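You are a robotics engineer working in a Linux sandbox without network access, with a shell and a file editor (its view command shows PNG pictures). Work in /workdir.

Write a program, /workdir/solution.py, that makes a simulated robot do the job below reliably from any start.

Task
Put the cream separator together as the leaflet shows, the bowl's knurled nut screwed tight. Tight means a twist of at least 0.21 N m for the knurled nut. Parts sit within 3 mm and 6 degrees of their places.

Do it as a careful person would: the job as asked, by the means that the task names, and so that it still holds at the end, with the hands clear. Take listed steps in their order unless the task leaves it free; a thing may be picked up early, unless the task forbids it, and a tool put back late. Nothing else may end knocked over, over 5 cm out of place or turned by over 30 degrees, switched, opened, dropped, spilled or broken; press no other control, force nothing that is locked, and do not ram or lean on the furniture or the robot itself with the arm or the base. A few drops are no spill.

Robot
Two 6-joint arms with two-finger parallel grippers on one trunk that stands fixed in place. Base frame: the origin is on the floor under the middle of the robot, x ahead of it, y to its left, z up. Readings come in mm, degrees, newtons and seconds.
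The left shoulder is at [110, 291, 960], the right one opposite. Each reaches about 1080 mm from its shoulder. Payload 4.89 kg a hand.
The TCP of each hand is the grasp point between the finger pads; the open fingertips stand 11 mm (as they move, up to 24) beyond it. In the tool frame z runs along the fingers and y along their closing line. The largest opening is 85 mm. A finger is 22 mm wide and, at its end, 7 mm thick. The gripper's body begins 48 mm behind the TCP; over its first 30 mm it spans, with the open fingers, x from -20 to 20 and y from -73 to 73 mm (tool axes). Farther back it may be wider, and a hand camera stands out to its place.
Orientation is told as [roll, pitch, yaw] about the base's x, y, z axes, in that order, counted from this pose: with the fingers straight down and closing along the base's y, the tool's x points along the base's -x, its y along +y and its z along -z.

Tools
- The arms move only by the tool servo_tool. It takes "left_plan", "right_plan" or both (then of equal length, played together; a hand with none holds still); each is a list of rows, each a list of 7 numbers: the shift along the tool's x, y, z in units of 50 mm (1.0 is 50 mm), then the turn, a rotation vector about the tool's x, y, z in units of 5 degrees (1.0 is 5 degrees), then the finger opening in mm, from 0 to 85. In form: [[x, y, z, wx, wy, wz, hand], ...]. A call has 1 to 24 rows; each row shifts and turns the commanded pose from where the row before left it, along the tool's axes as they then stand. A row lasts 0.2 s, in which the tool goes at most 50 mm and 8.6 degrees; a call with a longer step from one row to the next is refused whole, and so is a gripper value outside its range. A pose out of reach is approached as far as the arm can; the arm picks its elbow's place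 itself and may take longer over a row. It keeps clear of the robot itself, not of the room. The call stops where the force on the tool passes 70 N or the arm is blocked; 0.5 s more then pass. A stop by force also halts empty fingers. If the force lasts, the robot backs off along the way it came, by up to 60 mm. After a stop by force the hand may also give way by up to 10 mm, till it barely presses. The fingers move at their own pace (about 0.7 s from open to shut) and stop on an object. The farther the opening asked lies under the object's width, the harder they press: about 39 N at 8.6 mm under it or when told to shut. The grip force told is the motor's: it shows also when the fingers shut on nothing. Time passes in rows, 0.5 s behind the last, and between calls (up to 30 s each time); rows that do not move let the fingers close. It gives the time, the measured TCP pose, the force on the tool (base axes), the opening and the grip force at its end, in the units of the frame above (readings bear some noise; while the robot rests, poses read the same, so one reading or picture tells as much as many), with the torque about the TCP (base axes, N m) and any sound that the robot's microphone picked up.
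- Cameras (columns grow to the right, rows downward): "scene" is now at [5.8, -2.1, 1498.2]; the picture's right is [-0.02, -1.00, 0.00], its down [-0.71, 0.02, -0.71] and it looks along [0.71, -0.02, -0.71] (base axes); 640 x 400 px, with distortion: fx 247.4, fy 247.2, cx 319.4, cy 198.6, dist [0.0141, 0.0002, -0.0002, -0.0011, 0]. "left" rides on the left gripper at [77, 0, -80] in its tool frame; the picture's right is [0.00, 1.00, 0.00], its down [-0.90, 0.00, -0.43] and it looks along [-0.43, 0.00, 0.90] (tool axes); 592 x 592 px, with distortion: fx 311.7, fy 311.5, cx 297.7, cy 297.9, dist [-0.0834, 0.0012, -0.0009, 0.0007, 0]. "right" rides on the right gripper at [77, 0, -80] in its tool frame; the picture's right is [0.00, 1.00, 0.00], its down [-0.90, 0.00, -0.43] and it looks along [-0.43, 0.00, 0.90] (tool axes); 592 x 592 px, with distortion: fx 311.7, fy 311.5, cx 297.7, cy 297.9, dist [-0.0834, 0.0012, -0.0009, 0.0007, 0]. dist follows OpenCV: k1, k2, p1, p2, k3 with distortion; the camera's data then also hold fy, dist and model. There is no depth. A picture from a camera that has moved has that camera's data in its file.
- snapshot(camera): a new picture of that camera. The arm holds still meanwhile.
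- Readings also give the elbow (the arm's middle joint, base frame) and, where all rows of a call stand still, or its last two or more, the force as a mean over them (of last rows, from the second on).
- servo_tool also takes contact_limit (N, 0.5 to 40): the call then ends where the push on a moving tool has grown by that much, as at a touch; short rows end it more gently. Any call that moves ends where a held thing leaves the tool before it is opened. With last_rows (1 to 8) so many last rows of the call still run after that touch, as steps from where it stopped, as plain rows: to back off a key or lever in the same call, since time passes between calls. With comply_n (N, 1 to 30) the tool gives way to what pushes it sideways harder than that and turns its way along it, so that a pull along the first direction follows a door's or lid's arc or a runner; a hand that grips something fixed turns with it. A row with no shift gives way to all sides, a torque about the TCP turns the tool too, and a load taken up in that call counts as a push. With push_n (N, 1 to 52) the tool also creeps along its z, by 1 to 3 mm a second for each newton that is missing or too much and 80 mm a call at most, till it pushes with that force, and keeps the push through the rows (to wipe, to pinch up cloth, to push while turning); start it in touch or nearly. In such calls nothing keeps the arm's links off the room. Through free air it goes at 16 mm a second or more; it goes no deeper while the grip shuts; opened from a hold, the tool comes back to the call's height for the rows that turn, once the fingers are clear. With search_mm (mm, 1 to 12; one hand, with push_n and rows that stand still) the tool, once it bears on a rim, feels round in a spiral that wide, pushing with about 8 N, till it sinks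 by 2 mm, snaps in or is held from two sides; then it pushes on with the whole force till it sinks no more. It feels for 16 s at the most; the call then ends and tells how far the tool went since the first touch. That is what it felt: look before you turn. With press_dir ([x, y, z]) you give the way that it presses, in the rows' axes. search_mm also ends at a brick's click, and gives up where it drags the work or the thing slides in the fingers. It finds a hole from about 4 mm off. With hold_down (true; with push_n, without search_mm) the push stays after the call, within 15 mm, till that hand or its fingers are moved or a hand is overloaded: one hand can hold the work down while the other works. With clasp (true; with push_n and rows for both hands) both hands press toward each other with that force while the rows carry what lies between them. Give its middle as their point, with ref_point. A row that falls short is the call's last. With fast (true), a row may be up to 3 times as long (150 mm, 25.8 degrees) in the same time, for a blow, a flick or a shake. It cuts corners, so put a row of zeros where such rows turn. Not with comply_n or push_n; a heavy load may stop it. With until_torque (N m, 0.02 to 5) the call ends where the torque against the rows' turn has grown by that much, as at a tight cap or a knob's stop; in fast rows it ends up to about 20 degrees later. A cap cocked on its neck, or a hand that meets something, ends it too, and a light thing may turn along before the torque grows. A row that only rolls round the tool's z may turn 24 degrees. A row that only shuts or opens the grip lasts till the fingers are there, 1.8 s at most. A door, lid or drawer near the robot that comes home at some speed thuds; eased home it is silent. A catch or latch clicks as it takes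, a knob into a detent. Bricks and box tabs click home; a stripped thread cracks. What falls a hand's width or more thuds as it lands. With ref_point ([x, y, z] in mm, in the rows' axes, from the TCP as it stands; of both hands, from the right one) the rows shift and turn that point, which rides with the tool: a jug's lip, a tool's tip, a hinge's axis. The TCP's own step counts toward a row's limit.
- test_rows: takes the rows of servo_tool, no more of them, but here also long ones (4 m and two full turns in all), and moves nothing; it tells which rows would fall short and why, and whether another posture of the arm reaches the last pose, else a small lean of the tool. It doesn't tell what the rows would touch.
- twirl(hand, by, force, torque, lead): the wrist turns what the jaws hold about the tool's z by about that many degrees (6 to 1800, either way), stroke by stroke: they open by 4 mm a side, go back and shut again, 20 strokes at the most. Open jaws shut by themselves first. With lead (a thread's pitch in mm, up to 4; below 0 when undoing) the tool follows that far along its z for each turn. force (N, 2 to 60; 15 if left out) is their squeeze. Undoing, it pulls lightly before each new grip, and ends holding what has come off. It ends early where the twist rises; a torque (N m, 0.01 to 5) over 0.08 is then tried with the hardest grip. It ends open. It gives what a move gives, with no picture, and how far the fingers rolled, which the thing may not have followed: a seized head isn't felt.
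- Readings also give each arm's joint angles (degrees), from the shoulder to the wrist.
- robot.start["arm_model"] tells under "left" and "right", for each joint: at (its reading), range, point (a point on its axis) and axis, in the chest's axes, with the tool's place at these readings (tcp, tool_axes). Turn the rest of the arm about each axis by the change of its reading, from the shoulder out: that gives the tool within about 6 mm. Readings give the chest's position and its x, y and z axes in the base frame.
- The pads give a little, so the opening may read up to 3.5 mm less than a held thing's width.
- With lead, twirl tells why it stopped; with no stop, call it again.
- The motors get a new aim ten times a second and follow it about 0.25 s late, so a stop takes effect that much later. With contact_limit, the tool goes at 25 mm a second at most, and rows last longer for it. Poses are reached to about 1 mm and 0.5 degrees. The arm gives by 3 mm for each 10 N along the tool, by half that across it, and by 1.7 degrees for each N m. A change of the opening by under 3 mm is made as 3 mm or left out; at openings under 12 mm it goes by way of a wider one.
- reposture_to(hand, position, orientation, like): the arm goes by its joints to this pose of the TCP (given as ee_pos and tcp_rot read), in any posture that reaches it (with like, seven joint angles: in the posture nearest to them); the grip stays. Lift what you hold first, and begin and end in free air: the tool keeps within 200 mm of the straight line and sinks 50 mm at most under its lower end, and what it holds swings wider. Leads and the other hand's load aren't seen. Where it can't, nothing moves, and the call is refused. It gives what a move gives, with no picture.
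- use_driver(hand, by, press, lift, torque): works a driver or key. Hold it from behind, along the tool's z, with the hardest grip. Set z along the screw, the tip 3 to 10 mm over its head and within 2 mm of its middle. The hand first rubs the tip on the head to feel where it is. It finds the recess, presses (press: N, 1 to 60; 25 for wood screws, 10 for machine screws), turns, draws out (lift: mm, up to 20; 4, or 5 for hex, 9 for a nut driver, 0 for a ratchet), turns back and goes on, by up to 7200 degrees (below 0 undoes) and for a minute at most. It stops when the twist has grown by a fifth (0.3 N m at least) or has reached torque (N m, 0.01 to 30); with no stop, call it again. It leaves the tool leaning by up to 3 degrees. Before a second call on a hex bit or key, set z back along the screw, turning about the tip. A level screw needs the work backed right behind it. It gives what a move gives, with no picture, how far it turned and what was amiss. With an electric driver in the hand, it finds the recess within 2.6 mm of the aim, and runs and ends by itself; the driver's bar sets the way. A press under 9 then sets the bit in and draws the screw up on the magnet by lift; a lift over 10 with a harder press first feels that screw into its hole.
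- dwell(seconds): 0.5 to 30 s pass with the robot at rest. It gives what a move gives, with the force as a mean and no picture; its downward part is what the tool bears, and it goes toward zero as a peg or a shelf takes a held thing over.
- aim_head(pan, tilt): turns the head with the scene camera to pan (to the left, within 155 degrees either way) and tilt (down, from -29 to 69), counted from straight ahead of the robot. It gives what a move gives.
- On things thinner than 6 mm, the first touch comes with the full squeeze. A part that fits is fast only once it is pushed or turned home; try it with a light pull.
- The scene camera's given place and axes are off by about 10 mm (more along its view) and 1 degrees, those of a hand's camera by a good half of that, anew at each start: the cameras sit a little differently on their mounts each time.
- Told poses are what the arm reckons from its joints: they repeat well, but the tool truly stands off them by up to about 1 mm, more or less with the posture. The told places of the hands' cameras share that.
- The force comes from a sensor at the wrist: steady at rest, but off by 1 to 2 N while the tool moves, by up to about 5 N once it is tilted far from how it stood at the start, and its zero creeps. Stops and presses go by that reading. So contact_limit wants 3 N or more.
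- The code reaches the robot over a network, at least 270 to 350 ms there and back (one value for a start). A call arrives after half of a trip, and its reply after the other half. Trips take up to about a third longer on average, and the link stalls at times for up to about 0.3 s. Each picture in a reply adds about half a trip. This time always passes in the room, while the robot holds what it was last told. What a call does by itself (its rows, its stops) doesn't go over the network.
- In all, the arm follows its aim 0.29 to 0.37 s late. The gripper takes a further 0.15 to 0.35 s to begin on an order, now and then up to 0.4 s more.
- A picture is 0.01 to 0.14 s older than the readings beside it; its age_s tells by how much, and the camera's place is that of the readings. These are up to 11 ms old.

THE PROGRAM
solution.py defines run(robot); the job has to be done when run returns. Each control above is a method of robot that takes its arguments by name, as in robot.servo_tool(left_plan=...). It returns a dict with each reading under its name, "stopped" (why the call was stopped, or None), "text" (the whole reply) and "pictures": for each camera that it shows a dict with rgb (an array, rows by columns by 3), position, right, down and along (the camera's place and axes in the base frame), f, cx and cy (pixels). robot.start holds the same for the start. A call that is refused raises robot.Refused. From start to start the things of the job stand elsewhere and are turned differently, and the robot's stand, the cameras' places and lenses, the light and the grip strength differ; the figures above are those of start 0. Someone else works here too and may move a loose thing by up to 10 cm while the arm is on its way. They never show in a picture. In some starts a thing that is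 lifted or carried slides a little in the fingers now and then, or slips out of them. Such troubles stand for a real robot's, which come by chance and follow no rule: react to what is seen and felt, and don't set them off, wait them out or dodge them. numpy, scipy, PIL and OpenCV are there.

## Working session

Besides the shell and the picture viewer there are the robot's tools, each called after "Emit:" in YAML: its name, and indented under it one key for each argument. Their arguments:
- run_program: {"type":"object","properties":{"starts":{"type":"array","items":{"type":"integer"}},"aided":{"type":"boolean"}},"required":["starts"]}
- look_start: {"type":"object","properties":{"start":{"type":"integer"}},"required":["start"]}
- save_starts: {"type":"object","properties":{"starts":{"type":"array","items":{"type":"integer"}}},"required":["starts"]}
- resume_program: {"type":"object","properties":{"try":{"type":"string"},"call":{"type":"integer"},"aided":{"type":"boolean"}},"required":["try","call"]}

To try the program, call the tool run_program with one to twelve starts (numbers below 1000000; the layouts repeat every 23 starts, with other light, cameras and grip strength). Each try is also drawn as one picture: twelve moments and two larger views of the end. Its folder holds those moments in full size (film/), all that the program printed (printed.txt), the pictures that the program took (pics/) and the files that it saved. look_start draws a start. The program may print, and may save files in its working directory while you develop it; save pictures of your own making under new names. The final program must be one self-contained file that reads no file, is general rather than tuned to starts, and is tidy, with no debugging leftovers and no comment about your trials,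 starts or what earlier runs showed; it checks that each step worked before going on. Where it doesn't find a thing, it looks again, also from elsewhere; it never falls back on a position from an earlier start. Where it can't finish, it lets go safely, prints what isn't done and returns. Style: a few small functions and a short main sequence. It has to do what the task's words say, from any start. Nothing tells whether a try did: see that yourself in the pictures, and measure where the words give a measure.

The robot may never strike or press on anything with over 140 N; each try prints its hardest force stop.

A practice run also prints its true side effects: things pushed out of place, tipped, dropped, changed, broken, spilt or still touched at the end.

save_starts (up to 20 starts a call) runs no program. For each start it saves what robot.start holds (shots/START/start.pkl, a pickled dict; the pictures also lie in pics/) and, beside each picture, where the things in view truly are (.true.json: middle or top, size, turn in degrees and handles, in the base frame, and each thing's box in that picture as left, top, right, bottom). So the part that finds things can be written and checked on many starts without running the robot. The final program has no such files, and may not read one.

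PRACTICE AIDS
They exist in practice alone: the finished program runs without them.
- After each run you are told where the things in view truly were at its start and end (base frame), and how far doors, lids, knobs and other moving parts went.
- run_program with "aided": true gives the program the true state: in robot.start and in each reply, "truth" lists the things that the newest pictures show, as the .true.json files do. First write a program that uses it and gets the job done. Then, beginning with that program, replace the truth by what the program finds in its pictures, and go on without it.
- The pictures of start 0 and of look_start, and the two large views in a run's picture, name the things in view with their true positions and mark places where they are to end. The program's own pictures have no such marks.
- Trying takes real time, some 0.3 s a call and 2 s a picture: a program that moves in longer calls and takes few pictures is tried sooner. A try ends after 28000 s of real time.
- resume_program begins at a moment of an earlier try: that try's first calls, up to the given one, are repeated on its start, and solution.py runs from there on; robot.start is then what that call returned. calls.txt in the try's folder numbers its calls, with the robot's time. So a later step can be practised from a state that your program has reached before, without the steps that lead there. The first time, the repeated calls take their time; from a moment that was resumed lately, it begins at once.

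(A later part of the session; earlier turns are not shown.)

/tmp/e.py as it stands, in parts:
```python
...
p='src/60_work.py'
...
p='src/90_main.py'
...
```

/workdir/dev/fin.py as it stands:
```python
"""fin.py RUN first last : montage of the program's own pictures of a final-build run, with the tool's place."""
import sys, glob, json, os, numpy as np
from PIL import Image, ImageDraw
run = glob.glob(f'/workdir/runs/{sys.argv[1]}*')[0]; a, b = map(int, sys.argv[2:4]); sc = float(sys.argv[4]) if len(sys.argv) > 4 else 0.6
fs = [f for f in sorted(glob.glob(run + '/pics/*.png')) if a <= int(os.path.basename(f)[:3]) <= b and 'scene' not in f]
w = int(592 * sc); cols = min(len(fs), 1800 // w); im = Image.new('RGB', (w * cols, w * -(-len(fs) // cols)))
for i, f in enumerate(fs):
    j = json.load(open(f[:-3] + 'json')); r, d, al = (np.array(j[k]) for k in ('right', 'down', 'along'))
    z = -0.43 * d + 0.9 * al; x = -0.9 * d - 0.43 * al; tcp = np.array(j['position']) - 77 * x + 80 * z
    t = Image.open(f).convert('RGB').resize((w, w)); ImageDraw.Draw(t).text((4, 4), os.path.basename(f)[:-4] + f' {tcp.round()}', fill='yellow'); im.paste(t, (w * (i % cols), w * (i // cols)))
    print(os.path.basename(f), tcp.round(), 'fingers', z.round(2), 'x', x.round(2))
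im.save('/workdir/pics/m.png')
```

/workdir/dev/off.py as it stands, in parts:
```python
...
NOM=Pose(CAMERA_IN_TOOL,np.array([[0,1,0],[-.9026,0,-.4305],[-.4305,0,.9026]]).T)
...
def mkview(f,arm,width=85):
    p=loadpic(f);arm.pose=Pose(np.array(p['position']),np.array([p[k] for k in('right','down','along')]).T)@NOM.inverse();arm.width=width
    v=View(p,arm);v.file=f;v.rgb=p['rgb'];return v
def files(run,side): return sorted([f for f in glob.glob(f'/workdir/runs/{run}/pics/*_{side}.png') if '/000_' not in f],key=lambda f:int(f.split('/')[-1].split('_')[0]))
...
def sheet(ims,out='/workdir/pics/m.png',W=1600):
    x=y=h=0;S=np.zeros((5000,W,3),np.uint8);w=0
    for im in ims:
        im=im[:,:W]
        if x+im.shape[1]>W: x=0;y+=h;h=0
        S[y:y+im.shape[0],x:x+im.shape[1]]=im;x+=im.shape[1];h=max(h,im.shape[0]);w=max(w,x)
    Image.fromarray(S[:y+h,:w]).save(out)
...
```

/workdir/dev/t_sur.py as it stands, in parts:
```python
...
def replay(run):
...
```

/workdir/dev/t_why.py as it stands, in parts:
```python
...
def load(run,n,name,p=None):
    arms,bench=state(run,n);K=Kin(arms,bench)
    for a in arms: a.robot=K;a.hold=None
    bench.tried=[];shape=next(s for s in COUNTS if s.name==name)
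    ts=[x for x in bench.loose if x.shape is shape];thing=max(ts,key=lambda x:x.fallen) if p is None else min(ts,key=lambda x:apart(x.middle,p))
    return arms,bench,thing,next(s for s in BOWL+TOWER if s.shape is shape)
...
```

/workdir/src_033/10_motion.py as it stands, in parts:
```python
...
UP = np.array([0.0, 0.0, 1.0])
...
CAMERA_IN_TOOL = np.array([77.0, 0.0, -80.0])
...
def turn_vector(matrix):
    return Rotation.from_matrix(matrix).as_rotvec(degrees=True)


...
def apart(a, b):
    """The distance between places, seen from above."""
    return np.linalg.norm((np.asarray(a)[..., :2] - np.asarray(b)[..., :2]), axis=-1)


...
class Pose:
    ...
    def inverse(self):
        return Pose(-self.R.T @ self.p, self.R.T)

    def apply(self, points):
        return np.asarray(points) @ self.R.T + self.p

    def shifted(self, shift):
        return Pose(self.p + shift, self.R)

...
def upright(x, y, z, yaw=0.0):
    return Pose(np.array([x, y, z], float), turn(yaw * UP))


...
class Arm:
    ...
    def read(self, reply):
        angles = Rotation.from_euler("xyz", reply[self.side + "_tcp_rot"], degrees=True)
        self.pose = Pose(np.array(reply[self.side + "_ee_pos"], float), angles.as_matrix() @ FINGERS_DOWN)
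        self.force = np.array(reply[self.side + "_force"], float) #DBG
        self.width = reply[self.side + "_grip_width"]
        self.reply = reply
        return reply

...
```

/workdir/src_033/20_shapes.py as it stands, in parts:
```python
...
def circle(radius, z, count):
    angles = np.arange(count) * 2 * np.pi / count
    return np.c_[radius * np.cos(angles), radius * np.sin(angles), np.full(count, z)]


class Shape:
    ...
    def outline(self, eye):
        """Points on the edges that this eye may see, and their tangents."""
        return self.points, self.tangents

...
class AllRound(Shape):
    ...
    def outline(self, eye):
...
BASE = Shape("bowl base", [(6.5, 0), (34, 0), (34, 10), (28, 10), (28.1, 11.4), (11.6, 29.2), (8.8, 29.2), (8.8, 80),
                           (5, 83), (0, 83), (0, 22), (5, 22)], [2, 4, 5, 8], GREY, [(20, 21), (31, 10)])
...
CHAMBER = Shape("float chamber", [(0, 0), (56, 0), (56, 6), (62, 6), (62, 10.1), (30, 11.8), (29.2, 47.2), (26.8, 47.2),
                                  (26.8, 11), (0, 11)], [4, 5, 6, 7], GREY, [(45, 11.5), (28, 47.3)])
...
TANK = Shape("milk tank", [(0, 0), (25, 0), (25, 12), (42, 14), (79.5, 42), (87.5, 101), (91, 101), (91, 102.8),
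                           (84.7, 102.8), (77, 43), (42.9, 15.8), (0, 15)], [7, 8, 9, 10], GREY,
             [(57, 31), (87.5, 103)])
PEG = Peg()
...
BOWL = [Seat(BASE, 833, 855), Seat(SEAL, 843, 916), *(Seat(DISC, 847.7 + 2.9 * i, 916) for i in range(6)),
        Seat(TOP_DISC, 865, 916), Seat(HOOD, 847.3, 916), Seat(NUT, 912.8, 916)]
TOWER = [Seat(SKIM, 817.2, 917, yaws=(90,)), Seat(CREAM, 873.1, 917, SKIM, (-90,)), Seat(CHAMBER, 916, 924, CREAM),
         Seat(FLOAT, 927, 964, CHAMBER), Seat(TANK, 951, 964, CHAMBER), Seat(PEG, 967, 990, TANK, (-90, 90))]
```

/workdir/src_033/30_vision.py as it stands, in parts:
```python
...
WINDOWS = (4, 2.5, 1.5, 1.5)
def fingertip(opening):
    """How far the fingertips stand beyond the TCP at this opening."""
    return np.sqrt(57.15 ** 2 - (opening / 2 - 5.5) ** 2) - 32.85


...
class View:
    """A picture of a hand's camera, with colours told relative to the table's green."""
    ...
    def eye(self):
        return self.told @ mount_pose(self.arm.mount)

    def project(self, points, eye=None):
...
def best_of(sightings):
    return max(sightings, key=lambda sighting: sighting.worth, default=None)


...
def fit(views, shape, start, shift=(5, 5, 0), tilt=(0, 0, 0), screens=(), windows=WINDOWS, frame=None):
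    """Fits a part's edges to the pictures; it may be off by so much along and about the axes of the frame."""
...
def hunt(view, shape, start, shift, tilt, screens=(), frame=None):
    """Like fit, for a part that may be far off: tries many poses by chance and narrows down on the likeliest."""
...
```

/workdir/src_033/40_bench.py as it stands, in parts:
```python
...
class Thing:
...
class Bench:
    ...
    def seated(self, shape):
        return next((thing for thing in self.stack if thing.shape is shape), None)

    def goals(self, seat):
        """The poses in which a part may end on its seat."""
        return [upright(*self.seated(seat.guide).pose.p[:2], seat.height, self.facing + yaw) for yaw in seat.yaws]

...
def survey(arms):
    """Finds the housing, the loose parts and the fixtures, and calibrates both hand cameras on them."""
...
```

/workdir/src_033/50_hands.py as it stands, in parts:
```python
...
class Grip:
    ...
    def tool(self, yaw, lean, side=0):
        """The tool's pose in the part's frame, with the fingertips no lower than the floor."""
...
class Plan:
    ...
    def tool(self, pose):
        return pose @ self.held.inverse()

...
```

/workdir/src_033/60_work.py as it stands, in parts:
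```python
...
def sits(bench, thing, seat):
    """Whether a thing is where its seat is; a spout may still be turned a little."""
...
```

```bash
cd /workdir && cat dev/off.py; cat > dev/replay.py <<'EOF'
"""Replays the survey of a final-build run on its pictures; gives arms, bench and fview(n)."""
exec(open('/workdir/dev/off.py').read())
from PIL import Image
def fpic(run, f):
    j = json.load(open(f[:-3] + 'json')); j['rgb'] = np.array(Image.open(f).convert('RGB')); return j
def fpose(j):
    R = np.array([j[k] for k in ('right', 'down', 'along')]).T
    a = np.arctan2(0.43, 0.90); a = np.radians(25.5)
    C = np.array([[0, 1, 0], [-np.cos(a), 0, -np.sin(a)], [-np.sin(a), 0, np.cos(a)]]).T
    Rt = Rotation.from_matrix(R @ C.T).as_matrix()
    return Pose(np.array(j['position']) - Rt @ CAMERA_IN_TOOL, Rt)
def ffiles(run): return [f for f in sorted(glob.glob(f'/workdir/runs/{run}/pics/*.png'), key=lambda f: int(os.path.basename(f).split('_')[0])) if 'scene' not in f and not os.path.basename(f).startswith('000')]
def fview(run, arms, n, width=85):
    f = glob.glob(f'/workdir/runs/{run}/pics/{n:03d}_*.png')[0]; arm = arms['right' in f]; j = fpic(run, f)
    arm.pose, arm.width = fpose(j), width
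    return View(j, arm)
class Fake:
    start = {f'{s}_{k}': v for s in ('left', 'right') for k, v in dict(ee_pos=[500, 0, 1100], tcp_rot=[0, 0, 0], force=[0, 0, 0], grip_width=85).items()}
def fsurvey(run):
    cache = f'/workdir/runs/{run}/replay.pkl'; files = iter(ffiles(run))
    arms = [Arm(Fake, s) for s in ('left', 'right')]
    def look(self):
        f = next(files); assert self.side in f, f
        j = fpic(run, f); self.pose = fpose(j); return View(j, self)
    def follow(self, way, **kw): self.pose = way[-1]; return True
    old = Arm.look, Arm.follow; Arm.look, Arm.follow = look, follow
    try: bench = survey(arms)
    finally: Arm.look, Arm.follow = old
    return arms, bench
EOF
cat > dev/t_peg50.py <<'EOF'
exec(open('/workdir/dev/replay.py').read())
run='033_start50'
arms,bench=fsurvey(run);print([a.mount for a in arms],bench.housing.pose.p,bench.facing)
import pickle
pickle.dump(([a.mount for a in arms],[a.green for a in arms],bench.housing.pose.p,bench.facing),open('/tmp/m50.pkl','wb'))
for seat in BOWL+TOWER[:5]: bench.stack.append(Thing(seat.shape,bench.goals(seat)[0]))
bench.loose=[]
t=fit([fview(run,arms,483)],TANK,bench.seated(TANK).pose,(1,1,3),(2,2,3));print('tank',t.pose.p,t.match);bench.stack[-1].pose=upright(*t.pose.p[:2],951)
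seat=TOWER[5];screens=[t for t in bench.stack if t.shape in (BASE,CHAMBER,TANK)]
for ns in ((515,517,519),(555,557,559),(595,597,599)):
  for goal in bench.goals(seat):
    views=[]
    for n in ns:
        views.append(fview(run,arms,n))
        seen=best_of(fit(views,PEG,goal.shifted(z*UP),(1,1,3),(2,2,3),screens) for z in (0,3,6,-3))
        print(n,seen.pose.p-goal.p,turn_vector(seen.pose.R@goal.R.T),round(seen.match,2),round(seen.colour,2),round(seen.share,2),round(seen.worth,2),sits(bench,Thing(PEG,seen.pose),seat))
EOF
time python3 dev/t_peg50.py 2>&1 | grep -v "stock\|pipe" | tail -30
```

```text
import sys,glob,json,re,time,pickle,os
import numpy as np
from PIL import Image
np.set_printoptions(precision=2,suppress=True,linewidth=200)
for f in sorted(glob.glob('/workdir/src/*.py')): exec(compile(open(f).read(),f,'exec'))
class FakeRobot:
    start={s+k:v for s in('left','right') for k,v in{'_tcp_rot':[0,0,0],'_ee_pos':[500,0,1000],'_force':[0,0,0],'_moment':[0,0,0],'_grip_width':85}.items()}
NOM=Pose(CAMERA_IN_TOOL,np.array([[0,1,0],[-.9026,0,-.4305],[-.4305,0,.9026]]).T)
def loadpic(f):
    p=json.load(open(f[:-4]+'.json'));p['rgb']=np.array(Image.open(f).convert('RGB'));return p
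def mkview(f,arm,width=85):
    p=loadpic(f);arm.pose=Pose(np.array(p['position']),np.array([p[k] for k in('right','down','along')]).T)@NOM.inverse();arm.width=width
    v=View(p,arm);v.file=f;v.rgb=p['rgb'];return v
def files(run,side): return sorted([f for f in glob.glob(f'/workdir/runs/{run}/pics/*_{side}.png') if '/000_' not in f],key=lambda f:int(f.split('/')[-1].split('_')[0]))
def truth(s):
    T={}
    for t in json.load(open(f'/workdir/shots/{s%23}/pics/000_scene.true.json'))['things']:
        c=np.array(t['centre']);a=t['yaw']
        if 'spout' in t['name']: c=c-40*towards(a+(180 if 'skim' in t['name'] else 0))
        T.setdefault(t['name'],[]).append(c)
    return T
def overlay(v,items,sc=2,pad=14):
    im=cv2.resize(v.rgb,None,fx=sc,fy=sc,interpolation=cv2.INTER_CUBIC);im=(255*(im/255)**.7).astype(np.uint8);U=[]
    for sh,pose in items:
        P=sh.points[visible(v,sh,pose,sh.points)];uv=v.project(pose.apply(P));U.append(v.project(pose.apply(sh.points)))
        for u in uv: cv2.circle(im,tuple(int(x) for x in((u+.5)*sc-.5).round()),1,(0,255,255),-1)
    U=np.vstack(U);a=np.clip(U.min(0)-pad,0,560).astype(int)*sc;b=np.clip(U.max(0)+pad,30,592).astype(int)*sc
    return im[a[1]:b[1],a[0]:b[0]][::-1,::-1]
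def sheet(ims,out='/workdir/pics/m.png',W=1600):
    x=y=h=0;S=np.zeros((5000,W,3),np.uint8);w=0
    for im in ims:
        im=im[:,:W]
        if x+im.shape[1]>W: x=0;y+=h;h=0
        S[y:y+im.shape[0],x:x+im.shape[1]]=im;x+=im.shape[1];h=max(h,im.shape[0]);w=max(w,x)
    Image.fromarray(S[:y+h,:w]).save(out)
def views007(st,side):
    offs=np.array([[float(x) for x in m.split()] for m in re.findall(r'\[([^\]]*)\]',open(f'/workdir/runs/007_start{st}/printed.txt').read().strip().split('\n')[2])])
    arm=Arm(FakeRobot,side);V=[mkview(f,arm) for f in files(f'007_start{st}',side)[:7]]
    for v,o in zip(V,offs[:7] if side=='left' else offs[8:]): d=v.tool.R@(CAMERA_IN_TOOL-o);v.told=v.told.shifted(d);v.tool=v.tool.shifted(d)
    return arm,V
def pview(f,arm):
    side,meta,png,last=pickle.load(open(f,'rb'));meta=dict(meta);meta['rgb']=cv2.imdecode(png,1);arm.read(last)
    v=View(meta,arm);v.rgb=meta['rgb'];v.file=f;return v
def pstate(path):
    class U(pickle.Unpickler):
        def persistent_load(s,i):
            if i[0]=='robot': return FakeRobot
            if i[0]=='class': return globals()[i[1]]
            return next(v for v in globals().values() if isinstance(v,Shape) and v.name==i[1])
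    return U(open(path,'rb')).load()
def pviews(run,arms,lo=0,hi=9999):
    out=[]
    for f in sorted(glob.glob(f'/workdir/runs/{run}/v*.pkl')):
        if lo<=int(f[-8:-4])<=hi:
            side=pickle.load(open(f,'rb'))[0];out.append(pview(f,arms[side=='right']))
    return out
def log(*a): print(*a)
def fsurvey(run):
    """arms, bench of a final-build run, from its own pictures (cached)."""
    import io,contextlib
    G=globals();cache=f'/tmp/fs_{run}.pkl'
    if not os.path.exists(cache):
        F=iter(sorted(files(run,'left')+files(run,'right'),key=lambda f:int(f.split('/')[-1].split('_')[0])));arms=[Arm(FakeRobot,s) for s in('left','right')]
        keep=G['view_from'],G['park'],Arm.roam
        G['view_from']=lambda arm,pose: mkview(next(F),arm);G['park']=lambda *a:None;Arm.roam=lambda *a:None
        with contextlib.redirect_stdout(io.StringIO()): bench=survey(arms)
        G['view_from'],G['park'],Arm.roam=keep
        class P(pickle.Pickler):
            def persistent_id(s,o):
                if o is FakeRobot: return ('robot',)
                if isinstance(o,Shape): return ('shape',o.name)
        with open(cache,'wb') as f: P(f).dump((arms,bench))
    return pstate(cache)
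def fview(run,n,arms,width=85):
    f=glob.glob(f'/workdir/runs/{run}/pics/{n:03d}_*.png')[0];return mkview(f,arms['right' in f],width)
def pegset():
    for k,(h,L) in pickle.load(open('/tmp/pegset.pkl','rb')).items():
        V=[]
        for pic,p,R,w,side,mount,green in L:
            a=Arm(FakeRobot,side);a.pose=Pose(p,R);a.width=w;a.mount=mount;a.green=green;v=View(pic,a);v.rgb=pic['rgb'];V.append(v)
        yield k,h,V
left end 598.0
[array([ 8.39, -2.89, -9.74,  0.09,  0.05, -0.09]), array([-3.58, -0.83,  1.69, -0.08,  0.07,  0.24])] [750.16 -50.27 740.  ] 0.055420397041650915
tank [751.2  -50.75 951.24] 0.8595443964004517
515 [-0.32 -0.18 -0.41] [-0.35 -2.22  0.77] 0.68 0.57 1.0 0.55 False
517 [-0.87 -0.2  -0.01] [-0.47 -2.44  0.44] 0.46 0.56 1.0 0.37 False
519 [-1.03 -0.13 -0.18] [-0.39 -2.15  0.72] 0.32 0.41 1.0 0.19 True
515 [-0.31 -0.14 -0.48] [-0.31 -2.14  0.85] 0.71 0.57 1.0 0.58 True
517 [-0.87 -0.18  0.  ] [-0.45 -2.45  0.52] 0.45 0.56 1.0 0.36 False
519 [-0.98 -0.1  -0.22] [-0.35 -2.12  0.78] 0.32 0.41 1.0 0.19 True
555 [ 0.01 -0.06  5.44] [-0.68  0.47 -0.5 ] 0.04 0.76 1.0 0.04 False
557 [-0.54 -0.5  -0.84] [-1.24  0.8  -0.09] 0.06 0.72 1.0 0.06 True
559 [-0.93 -0.66  0.49] [-1.17  0.39 -0.61] 0.05 0.56 1.0 0.04 True
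555 [-0.24 -0.26 -0.94] [-1.12  0.04  0.05] 0.06 0.73 1.0 0.06 True
557 [-0.1  -0.56 -2.69] [-1.44  0.24  0.43] 0.07 0.7 1.0 0.07 True
559 [-0.93 -0.66  0.49] [-1.17  0.39 -0.61] 0.05 0.56 1.0 0.04 True
595 [ 0.13 -0.39 -3.27] [ 0.53  0.31 -0.03] 0.05 0.62 1.0 0.04 True
597 [ 0.53 -0.58 -4.25] [-1.35  0.24 -0.79] 0.06 0.7 1.0 0.06 True
599 [-0.77 -0.85  1.04] [-1.3  -0.27 -0.9 ] 0.07 0.54 1.0 0.05 True
595 [ 0.13 -0.39 -3.27] [ 0.53  0.31 -0.03] 0.05 0.62 1.0 0.04 True
597 [ 0.53 -0.59 -4.25] [-1.35  0.25 -0.79] 0.06 0.7 1.0 0.06 True
599 [-0.72 -0.96  1.08] [-1.34 -0.29 -0.91] 0.07 0.54 1.0 0.05 True
real	1m1.280s
user	1m0.405s
sys	0m0.463s
```

```bash
cd /workdir && rm dev/replay.py && python3 dev/fin.py 033_start50 524 605 0.4
```

```text
524_right.png [ 707.  -53. 1210.] fingers [ 0.08 -0.24 -0.96] x [-0.3   0.92 -0.26]
526_right.png [ 733.  -61. 1210.] fingers [ 0.22  0.13 -0.96] x [-0.85 -0.45 -0.26]
529_right.png [ 718.  -91. 1211.] fingers [-0.15  0.2  -0.97] x [ 0.6  -0.76 -0.25]
533_left.png [ 658.  453. 1157.] fingers [ 0.  0. -1.] x [-1.    0.01 -0.  ]
535_left.png [ 878.  429. 1157.] fingers [ 0.34 -0.   -0.94] x [-0.94 -0.   -0.34]
537_left.png [ 789.  128. 1158.] fingers [ 0.08 -0.   -0.99] x [-0.99 -0.   -0.08]
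540_right.png [ 660. -411. 1158.] fingers [-0.  0. -1.] x [-1. -0.  0.]
542_right.png [ 880. -372. 1158.] fingers [ 0.34 -0.   -0.94] x [-0.94 -0.   -0.34]
544_right.png [ 789.  -72. 1157.] fingers [ 0.09 -0.   -0.99] x [-0.99  0.   -0.09]
547_left.png [ 702.    5. 1208.] fingers [-0.1  -0.23 -0.96] x [ 0.38  0.89 -0.25]
549_left.png [ 726.  -43. 1210.] fingers [ 0.24 -0.06 -0.97] x [-0.94  0.22 -0.25]
551_left.png [ 641.    5. 1210.] fingers [ 0.02  0.26 -0.96] x [-0.05 -0.96 -0.26]
555_right.png [ 748.  -49. 1128.] fingers [-0.01  0.   -1.  ] x [-0.88 -0.47  0.01]
557_right.png [ 749.  -50. 1137.] fingers [ 0.  0. -1.] x [-0.88 -0.47 -0.  ]
559_right.png [ 750.  -50. 1138.] fingers [ 0. -0. -1.] x [ 0.32 -0.95  0.  ]
561_right.png [ 749.  -50. 1137.] fingers [-0.01 -0.   -1.  ] x [-0.62  0.78  0.  ]
566_left.png [ 702.    3. 1211.] fingers [-0.11 -0.23 -0.96] x [ 0.38  0.88 -0.26]
568_left.png [ 728.  -45. 1210.] fingers [ 0.25 -0.07 -0.96] x [-0.94  0.22 -0.26]
570_left.png [ 640.    5. 1210.] fingers [ 0.02  0.26 -0.96] x [-0.05 -0.96 -0.26]
574_left.png [ 644.  454. 1157.] fingers [-0.  0. -1.] x [-1.  0.  0.]
576_left.png [ 864.  414. 1157.] fingers [ 0.34 -0.01 -0.94] x [-0.94 -0.   -0.34]
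578_left.png [ 775.  114. 1156.] fingers [ 0.08 -0.   -0.99] x [-0.99 -0.   -0.08]
581_right.png [ 645. -426. 1157.] fingers [-0. -0. -1.] x [-1. -0.  0.]
584_right.png [ 865. -387. 1157.] fingers [ 0.34 -0.   -0.94] x [-0.94  0.   -0.34]
586_right.png [ 776.  -86. 1158.] fingers [ 0.09 -0.   -0.99] x [-0.99  0.   -0.09]
589_right.png [ 732.  -37. 1208.] fingers [ 0.17 -0.2  -0.96] x [-0.63  0.73 -0.26]
591_right.png [ 735.  -67. 1210.] fingers [ 0.16  0.2  -0.96] x [-0.61 -0.75 -0.25]
593_right.png [ 688. -101. 1210.] fingers [-0.23  0.13 -0.96] x [ 0.84 -0.47 -0.26]
595_right.png [ 751.  -50. 1130.] fingers [-0.  0. -1.] x [-0.88 -0.47  0.  ]
597_right.png [ 750.  -50. 1137.] fingers [-0.   -0.01 -1.  ] x [-0.88 -0.47  0.  ]
599_right.png [ 749.  -50. 1136.] fingers [ 0. -0. -1.] x [ 0.31 -0.95  0.  ]
601_right.png [ 749.  -50. 1137.] fingers [ 0.  0. -1.] x [-0.61  0.79  0.  ]
```

```bash
cd /workdir && cat > dev/t_peg50.py <<'EOF'
exec(open('/workdir/dev/off.py').read())
run='033_start50'
arms,bench=fsurvey(run);print([a.mount for a in arms],bench.housing.pose.p,bench.facing)
for seat in BOWL+TOWER[:5]: bench.stack.append(Thing(seat.shape,bench.goals(seat)[0]))
bench.loose=[]
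t=fit([fview(run,483,arms)],TANK,bench.seated(TANK).pose,(1,1,3),(2,2,3));print('tank',t.pose.p,t.match);bench.stack[-1].pose=upright(*t.pose.p[:2],951)
seat=TOWER[5];screens=[t for t in bench.stack if t.shape in (BASE,CHAMBER,TANK)]
ims=[]
for ns in ((515,517,519),(555,559,561),(595,599,601)):
    goal=bench.goals(seat)[0];views=[]
    for n in ns:
        views.append(fview(run,n,arms))
        seen=best_of(fit(views,PEG,goal.shifted(z*UP),(1,1,3),(2,2,3),screens) for z in (0,3,6,-3))
        print(n,seen.pose.p-goal.p,turn_vector(seen.pose.R@goal.R.T),round(seen.match,2),round(seen.colour,2),round(seen.share,2),round(seen.worth,2),sits(bench,Thing(PEG,seen.pose),seat))
    wide=fit(views,PEG,goal,(2,2,3),(3,3,6),screens,(16,8,*WINDOWS));print('   wide',wide.pose.p-goal.p,turn_vector(wide.pose.R@goal.R.T),round(wide.match,2),round(wide.worth,2))
    for v in views:
        s=hunt(v,PEG,goal,(1,1,2),(2,2,3),screens);print('   hunt',s.pose.p-goal.p,turn_vector(s.pose.R@goal.R.T),round(s.match,2),round(s.worth,2))
        im=cv2.resize(v.rgb,None,fx=3,fy=3,interpolation=cv2.INTER_CUBIC);U=[]
        for pose,c in ((seen.pose,(0,255,255)),(wide.pose,(255,255,0))):
            uv=v.project(pose.apply(PEG.outline(pose.inverse().apply(v.eye.p))[0]));U.append(uv)
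            for u in uv: cv2.circle(im,tuple(int(x) for x in((u+.5)*3-.5).round()),1,c,-1)
        U=np.vstack(U);a=(U.min(0)-25).clip(0).astype(int)*3;b=(U.max(0)+25).astype(int)*3;ims.append(im[a[1]:b[1],a[0]:b[0]])
sheet(ims,W=1800)
EOF
time python3 dev/t_peg50.py 2>&1 | grep -v "stock\|pipe" | tail -30
```

```text
[array([ 8.44, -2.87, -9.75,  0.1 ,  0.04, -0.09]), array([-3.59, -0.84,  1.69, -0.08,  0.07,  0.24])] [750.16 -50.27 740.  ] 0.055420397041650915
tank [751.2  -50.75 951.24] 0.859390377998352
515 [-0.33 -0.17 -0.41] [-0.35 -2.21  0.8 ] 0.69 0.57 1.0 0.56 False
517 [-0.87 -0.2   0.02] [-0.48 -2.46  0.47] 0.44 0.56 1.0 0.35 False
519 [-1.   -0.12 -0.17] [-0.39 -2.16  0.71] 0.31 0.41 1.0 0.18 True
   wide [-1.14 -0.37  0.57] [-0.69 -3.23 -0.39] 0.57 0.29
   hunt [-0.33 -0.17 -0.39] [-0.35 -2.23  0.77] 0.68 0.55
   hunt [-0.34  0.24 -1.32] [-0.61 -3.31 -0.32] 0.75 0.52
   hunt [-1.03  0.07  1.25] [-0.62 -3.18 -0.37] 0.51 0.05
555 [-0.18 -0.24 -0.35] [-1.09  0.22 -0.08] 0.04 0.78 1.0 0.04 True
559 [0.26 0.09 0.68] [-0.78 -0.25 -0.29] 0.04 0.53 1.0 0.03 True
561 [ 0.38 -0.37  5.8 ] [ 0.11 -1.07  0.37] 0.1 0.56 1.0 0.08 False
   wide [-1.57  0.22 -0.02] [-0.82 -2.77 -0.1 ] 0.62 0.36
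   hunt [-0.81  0.61 -0.41] [-0.72 -3.   -0.28] 0.71 0.63
   hunt [-1.7   0.02  0.55] [-0.87 -2.58  0.43] 0.63 0.27
   hunt [-0.71 -0.2  -0.74] [-0.58 -3.19 -0.1 ] 0.67 0.28
595 [ 0.1  -0.35 -3.29] [0.4  0.28 0.03] 0.05 0.59 1.0 0.04 True
599 [-1.01 -0.21  1.29] [-0.89 -0.02 -1.14] 0.06 0.49 1.0 0.04 True
601 [-0.88 -0.47  0.37] [-1.24  0.73  0.12] 0.09 0.51 1.0 0.07 True
   wide [-1.4   0.29  0.14] [-0.86 -2.77 -0.06] 0.63 0.32
   hunt [1.99 3.64 0.39] [ 0.8  -4.44  0.36] 0.72 0.56
   hunt [-1.52  0.2   1.36] [-0.66 -2.51  0.47] 0.64 0.33
   hunt [-0.76 -0.15 -0.89] [-0.68 -3.01  0.29] 0.67 0.3
real	1m14.740s
user	1m8.668s
sys	0m0.346s
```

View /workdir/pics/m.png

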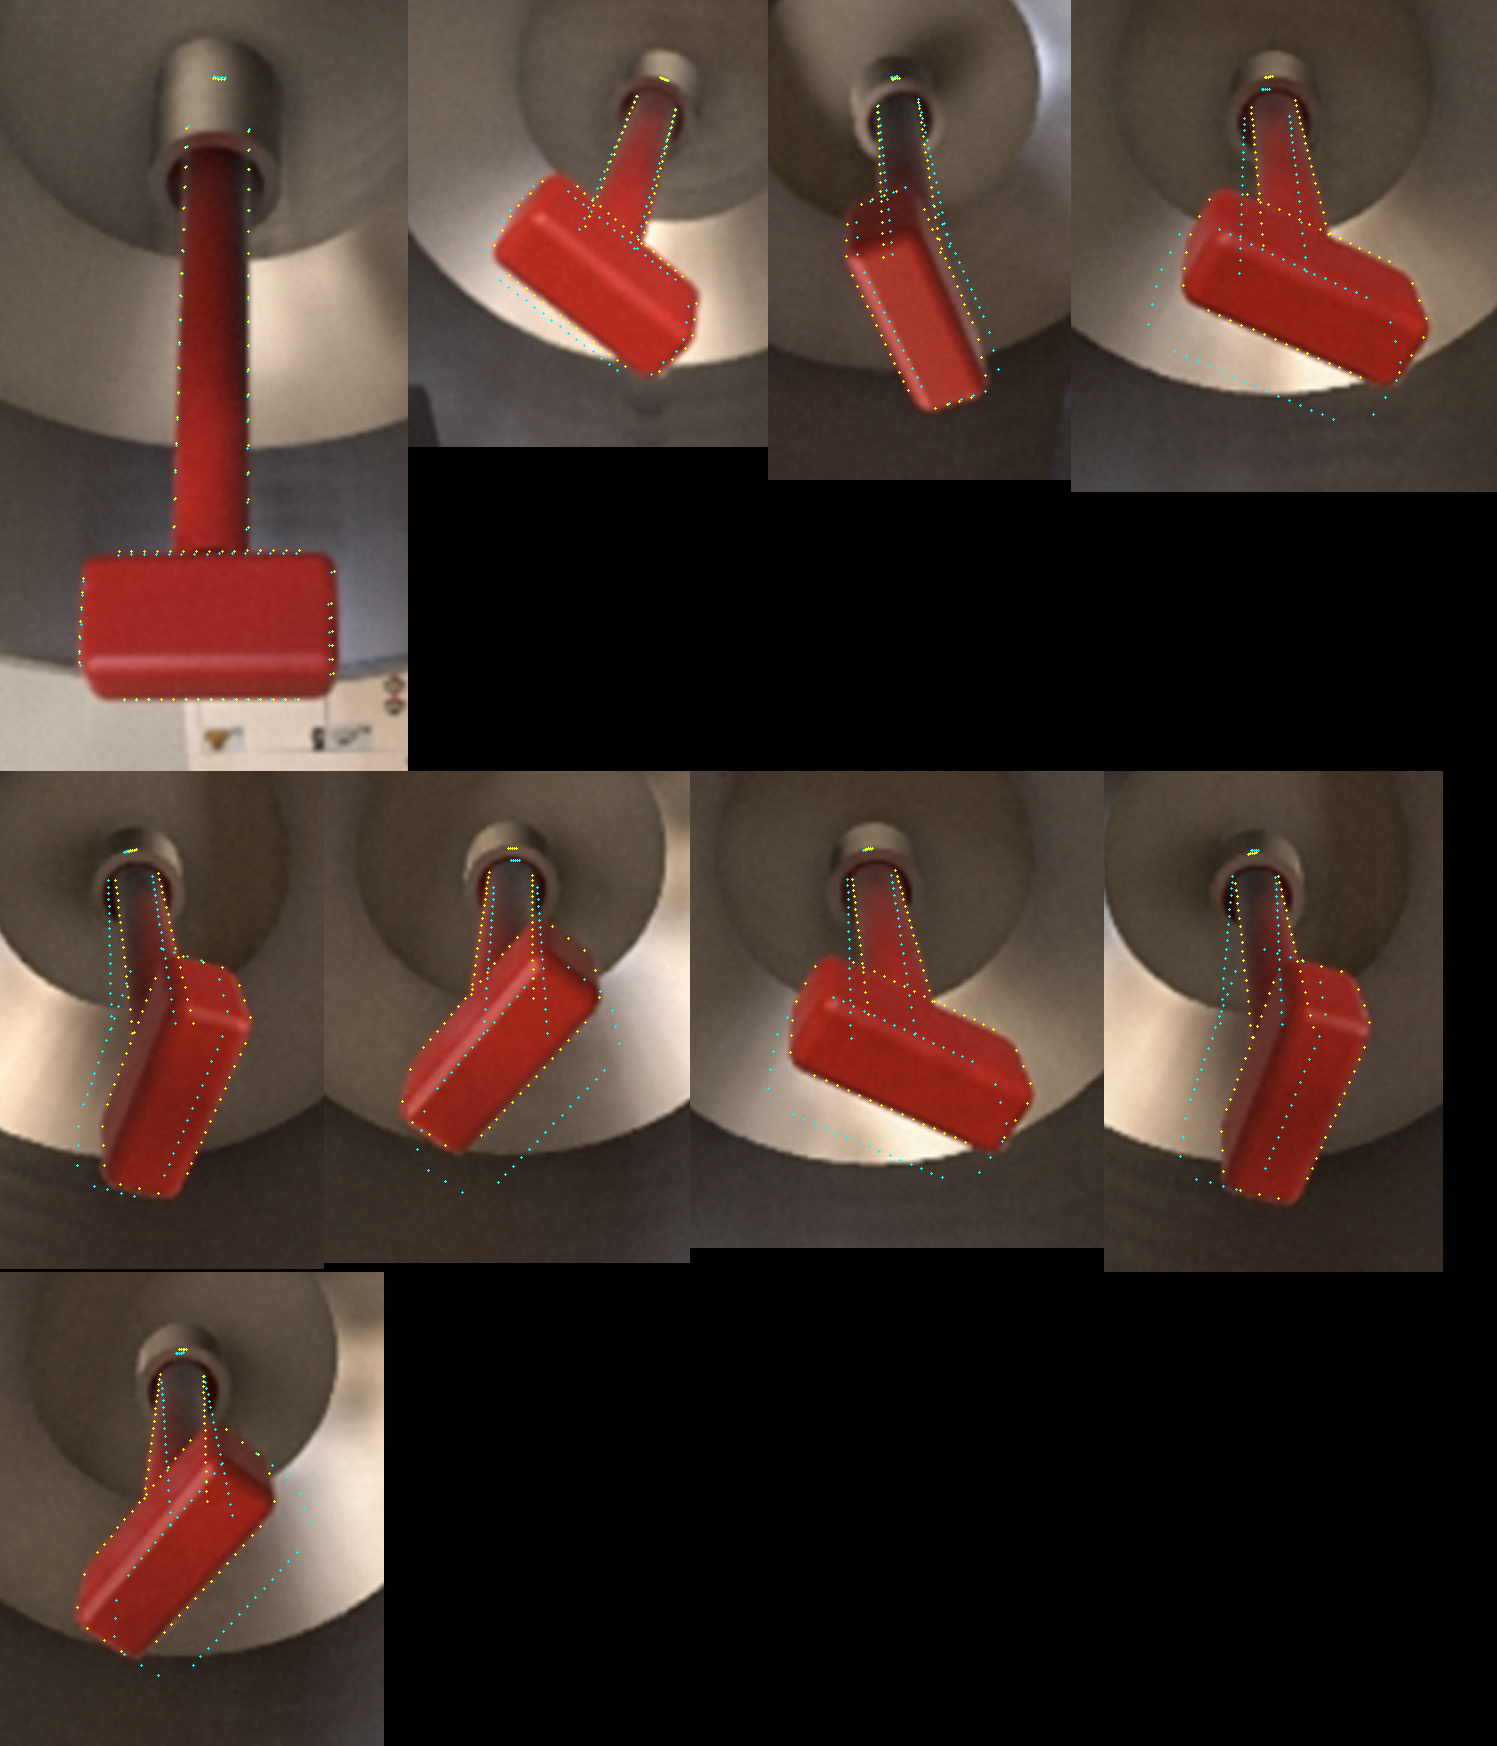

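```bash
cd /workdir && cat > dev/t_peg50b.py <<'EOF'
exec(open('/workdir/dev/off.py').read())
import sys
def analyse(run):
    arms,bench=fsurvey(run)
    F=sorted(files(run,'left')+files(run,'right'),key=lambda f:int(f.split('/')[-1].split('_')[0]));N=[int(f.split('/')[-1].split('_')[0]) for f in F]
    P=[]
    for f in F:
        p=json.load(open(f[:-4]+'.json'));P.append(Pose(np.array(p['position']),np.array([p[k] for k in('right','down','along')]).T)@NOM.inverse())
    h=bench.housing.pose.p
    ks=[i for i,p in enumerate(P) if apart(p.p,h)<40 and 1100<p.p[2]<1130 and p.R[2,2]>-0.75]
    out=[f'{run} h {h[:2]} mounts {arms[0].mount[:3]} {arms[1].mount[:3]}']
    for k in ks:
        arm=arms['right' in F[k]];v=mkview(F[k],arm,37.4);tank=upright(*h[:2],951)
        top=v.tool.apply((fingertip(37.4)-8)*UP)
        peg=hunt(v,PEG,upright(top[0],top[1],top[2]-110,90),(4,2,6),(2,12,2),frame=upright(*top))
        t=fit([v],TANK,tank,(1,1,0),screens=[(PEG,peg.pose)]);t2=fit([v],TANK,tank,(2,2,2),screens=[(PEG,peg.pose)])
        out.append(f'  {N[k]} {arm.side} tool {v.tool.p} peg {peg.pose.p} tilt {peg.pose.R[:2,2]*57.3} m{peg.match:.2f} tank {t.pose.p[:2]-h[:2]} m{t.match:.2f} free {t2.pose.p-tank.p} m{t2.match:.2f}')
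        views=[]
        for j in (k+1,k+2):
            v=mkview(F[j],arms['right' in F[j]]);t=fit([v],TANK,tank,(2,2,0));t2=fit([v],TANK,tank,(2,2,2));views.append(v)
            s=fit(views,PEG,upright(*t.pose.p[:2],967,90),(1,1,3),(2,2,3),[(TANK,t.pose)],(16,8,*WINDOWS))
            out.append(f'     {N[j]} tool {v.tool.p} tank {t.pose.p[:2]-h[:2]} m{t.match:.2f} free {t2.pose.p-tank.p} m{t2.match:.2f} | peg {s.pose.p-np.r_[h[:2],967]} tilt {s.pose.R[:2,2]*57.3} m{s.match:.2f} c{s.colour:.2f}')
    return '\n'.join(out)
from multiprocessing import Pool
with Pool(2) as p:
    for o in p.imap(analyse,[f'033_start{s}' for s in (50,45,46,47,48,49,51,52,53,54)]): print(o,flush=True)
EOF
time python3 dev/t_peg50b.py 2>&1 | tail -60
```

```text
033_start50 h [750.16 -50.27] mounts [ 8.44 -2.87 -9.75] [-3.59 -0.84  1.69]
  508 left tool [ 732.67  -51.66 1118.36] peg [751.08 -52.04 999.94] tilt [-2.49  0.34] m0.77 tank [ 1.49 -1.27] m0.66 free [ 1.33 -1.28  0.28] m0.71
     515 tool [ 732.    -50.48 1147.33] tank [-0.33 -0.83] m0.68 free [-0.53 -0.8   0.33] m0.73 | peg [-0.5  -0.6  -0.39] tilt [-1.64  0.32] m0.71 c0.57
     517 tool [ 720.72  -31.12 1136.91] tank [-1.29 -0.59] m0.88 free [-1.32 -0.6   0.13] m0.88 | peg [-0.42 -0.83  0.75] tilt [-3.31  0.7 ] m0.66 c0.52
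033_start45 h [749.21   0.76] mounts [ 5.61 -5.89 16.04] [ 8.57 -0.75  6.95]
033_start46 h [750.7   -0.51] mounts [ 5.01 -0.26 -9.74] [ 3.2  10.24 -2.28]
  499 right tool [ 733.73    0.26 1115.66] peg [ 752.11    0.28 1000.42] tilt [-2.18  0.02] m0.88 tank [0.77 0.15] m0.74 free [ 0.84  0.14 -0.12] m0.77
     508 tool [ 732.54    0.33 1147.47] tank [0.92 0.54] m0.82 free [ 1.03  0.54 -0.25] m0.84 | peg [ 0.99  1.14 -0.77] tilt [ 0.6  -0.42] m0.70 c0.57
     510 tool [ 745.1    -6.91 1136.16] tank [0.7 0.6] m0.85 free [0.69 0.57 0.5 ] m0.86 | peg [ 0.05  0.99 -0.12] tilt [ 0.32 -0.23] m0.57 c0.49
033_start47 h [750.16  99.82] mounts [-2.1   1.97 -6.59] [-3.47  3.33 13.84]
  469 left tool [ 731.77   99.41 1118.31] peg [ 749.1    98.72 1000.89] tilt [-2.09  0.3 ] m0.89 tank [-1.2  -0.31] m0.76 free [-1.11 -0.33 -0.13] m0.76
     478 tool [ 731.77   99.64 1147.38] tank [-1.05 -0.22] m0.80 free [-1.15 -0.21  0.16] m0.80 | peg [-1.08 -0.06 -0.63] tilt [0.74 0.16] m0.71 c0.62
     480 tool [ 750.19   99.46 1136.58] tank [-0.78 -0.17] m0.82 free [-0.78 -0.17  0.02] m0.82 | peg [-0.93  0.08 -0.11] tilt [-0.12 -0.01] m0.70 c0.71
033_start48 h [749.87 -50.68] mounts [1.84 5.32 0.85] [-4.27 -0.79 -0.3 ]
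  486 left tool [ 730.27  -50.9  1118.77] peg [ 748.09  -51.15 1000.04] tilt [-2.14  0.28] m0.86 tank [-2.08 -0.77] m0.72 free [-1.91 -0.86 -0.34] m0.83
     495 tool [ 729.1   -51.67 1150.37] tank [-2.04 -0.72] m0.81 free [-1.86 -0.76 -0.37] m0.87 | peg [-2.09 -0.16 -0.88] tilt [ 0.4  -0.29] m0.73 c0.62
     497 tool [ 722.09  -33.04 1136.65] tank [-1.91 -0.63] m0.90 free [-1.9  -0.63 -0.06] m0.90 | peg [-1.96 -0.31 -0.43] tilt [-0.18 -0.12] m0.75 c0.57
033_start49 h [799.69 -50.22] mounts [ 6.26 -1.18 -0.38] [ 1.72 -2.8   3.42]
  566 left tool [ 780.32  -49.53 1118.17] peg [800.29 -49.6  999.34] tilt [-3.09  0.14] m0.98 tank [-1.64 -0.37] m0.45 free [-1.34 -0.51 -0.61] m0.73
     573 tool [ 777.74  -50.52 1150.43] tank [-1.99 -0.28] m0.59 free [-1.76 -0.36 -0.6 ] m0.76 | peg [-1.86 -0.05 -1.46] tilt [ 0.82 -0.49] m0.73 c0.60
     575 tool [ 735.55   -9.74 1137.07] tank [-1.16 -0.49] m0.86 free [-1.13 -0.5  -0.09] m0.86 | peg [-0.88 -0.23 -1.44] tilt [ 0.28 -0.34] m0.63 c0.58
033_start51 h [750.06 -50.04] mounts [-2.58  2.27  3.89] [ 3.57 -2.08 -4.25]
  508 left tool [ 731.87  -50.1  1118.88] peg [ 748.03  -50.51 1000.38] tilt [-1.58  0.09] m0.88 tank [-2.71  0.53] m0.27 free [-2.6   0.56 -0.72] m0.86
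     515 tool [ 731.25  -49.46 1147.11] tank [-2.52  0.87] m0.39 free [-2.25  0.91 -0.74] m0.82 | peg [-2.59  1.03 -1.14] tilt [0.53 0.12] m0.72 c0.62
     517 tool [ 721.72  -31.23 1136.9 ] tank [-1.59  0.77] m0.83 free [-1.56  0.79 -0.15] m0.83 | peg [-1.25  1.   -1.33] tilt [0.02 0.12] m0.73 c0.66
033_start52 h [750.48   0.69] mounts [  0.63  -2.29 -13.28] [ 0.97  0.4  -1.68]
  587 left tool [ 731.83    0.05 1117.77] peg [751.19   0.16 999.45] tilt [-2.91 -0.08] m0.86 tank [-0.37  1.1 ] m0.67 free [-0.71  1.06  0.37] m0.75
     597 tool [ 729.98    0.95 1152.05] tank [-0.25  0.58] m0.73 free [-0.44  0.61  0.29] m0.75 | peg [-0.05  0.55 -0.67] tilt [ 1.06 -0.34] m0.72 c0.62
     599 tool [ 742.85    5.02 1136.3 ] tank [0.72 0.31] m0.81 free [0.66 0.28 0.35] m0.82 | peg [ 1.5   0.16 -0.22] tilt [-0.52  0.03] m0.66 c0.64
033_start53 h [800.46  50.1 ] mounts [ 1.51 -2.42 -3.19] [ 2.52 -2.8  -5.17]
  534 left tool [ 781.39   50.05 1118.44] peg [799.8   50.93 999.63] tilt [-1.74 -0.31] m0.97 tank [-1.36 -0.68] m0.77 free [-1.44 -0.66  0.1 ] m0.78
     542 tool [ 780.74   49.57 1150.83] tank [-0.82 -0.69] m0.77 free [-0.7  -0.7  -0.24] m0.80 | peg [-0.68 -0.76 -0.88] tilt [0.94 0.06] m0.71 c0.62
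     544 tool [ 778.37   60.53 1135.85] tank [-0.  -0.7] m0.85 free [-0.04 -0.72  0.24] m0.85 | peg [ 0.69 -0.72 -0.65] tilt [-0.14  0.03] m0.71 c0.61
033_start54 h [ 750.42 -100.36] mounts [-1.39  3.19  9.09] [-0.13 -1.33 -9.63]
  497 left tool [ 733.61 -100.93 1118.88] peg [ 749.42 -100.94  999.57] tilt [-1.31  0.  ] m0.98 tank [-1.08 -0.28] m0.76 free [-1.   -0.33 -0.2 ] m0.78
     507 tool [ 733.26  -99.92 1146.68] tank [-1.15 -0.12] m0.84 free [-1.08 -0.13 -0.13] m0.84 | peg [-1.13  0.01 -0.58] tilt [ 0.45 -0.32] m0.71 c0.55
     509 tool [ 698.37  -63.18 1136.33] tank [-0.85 -0.24] m0.82 free [-0.86 -0.24  0.06] m0.82 | peg [ 0.79 -0.16 -0.33] tilt [-0.84 -0.18] m0.69 c0.55
real	7m15.183s
user	9m42.643s
sys	0m1.850s
```

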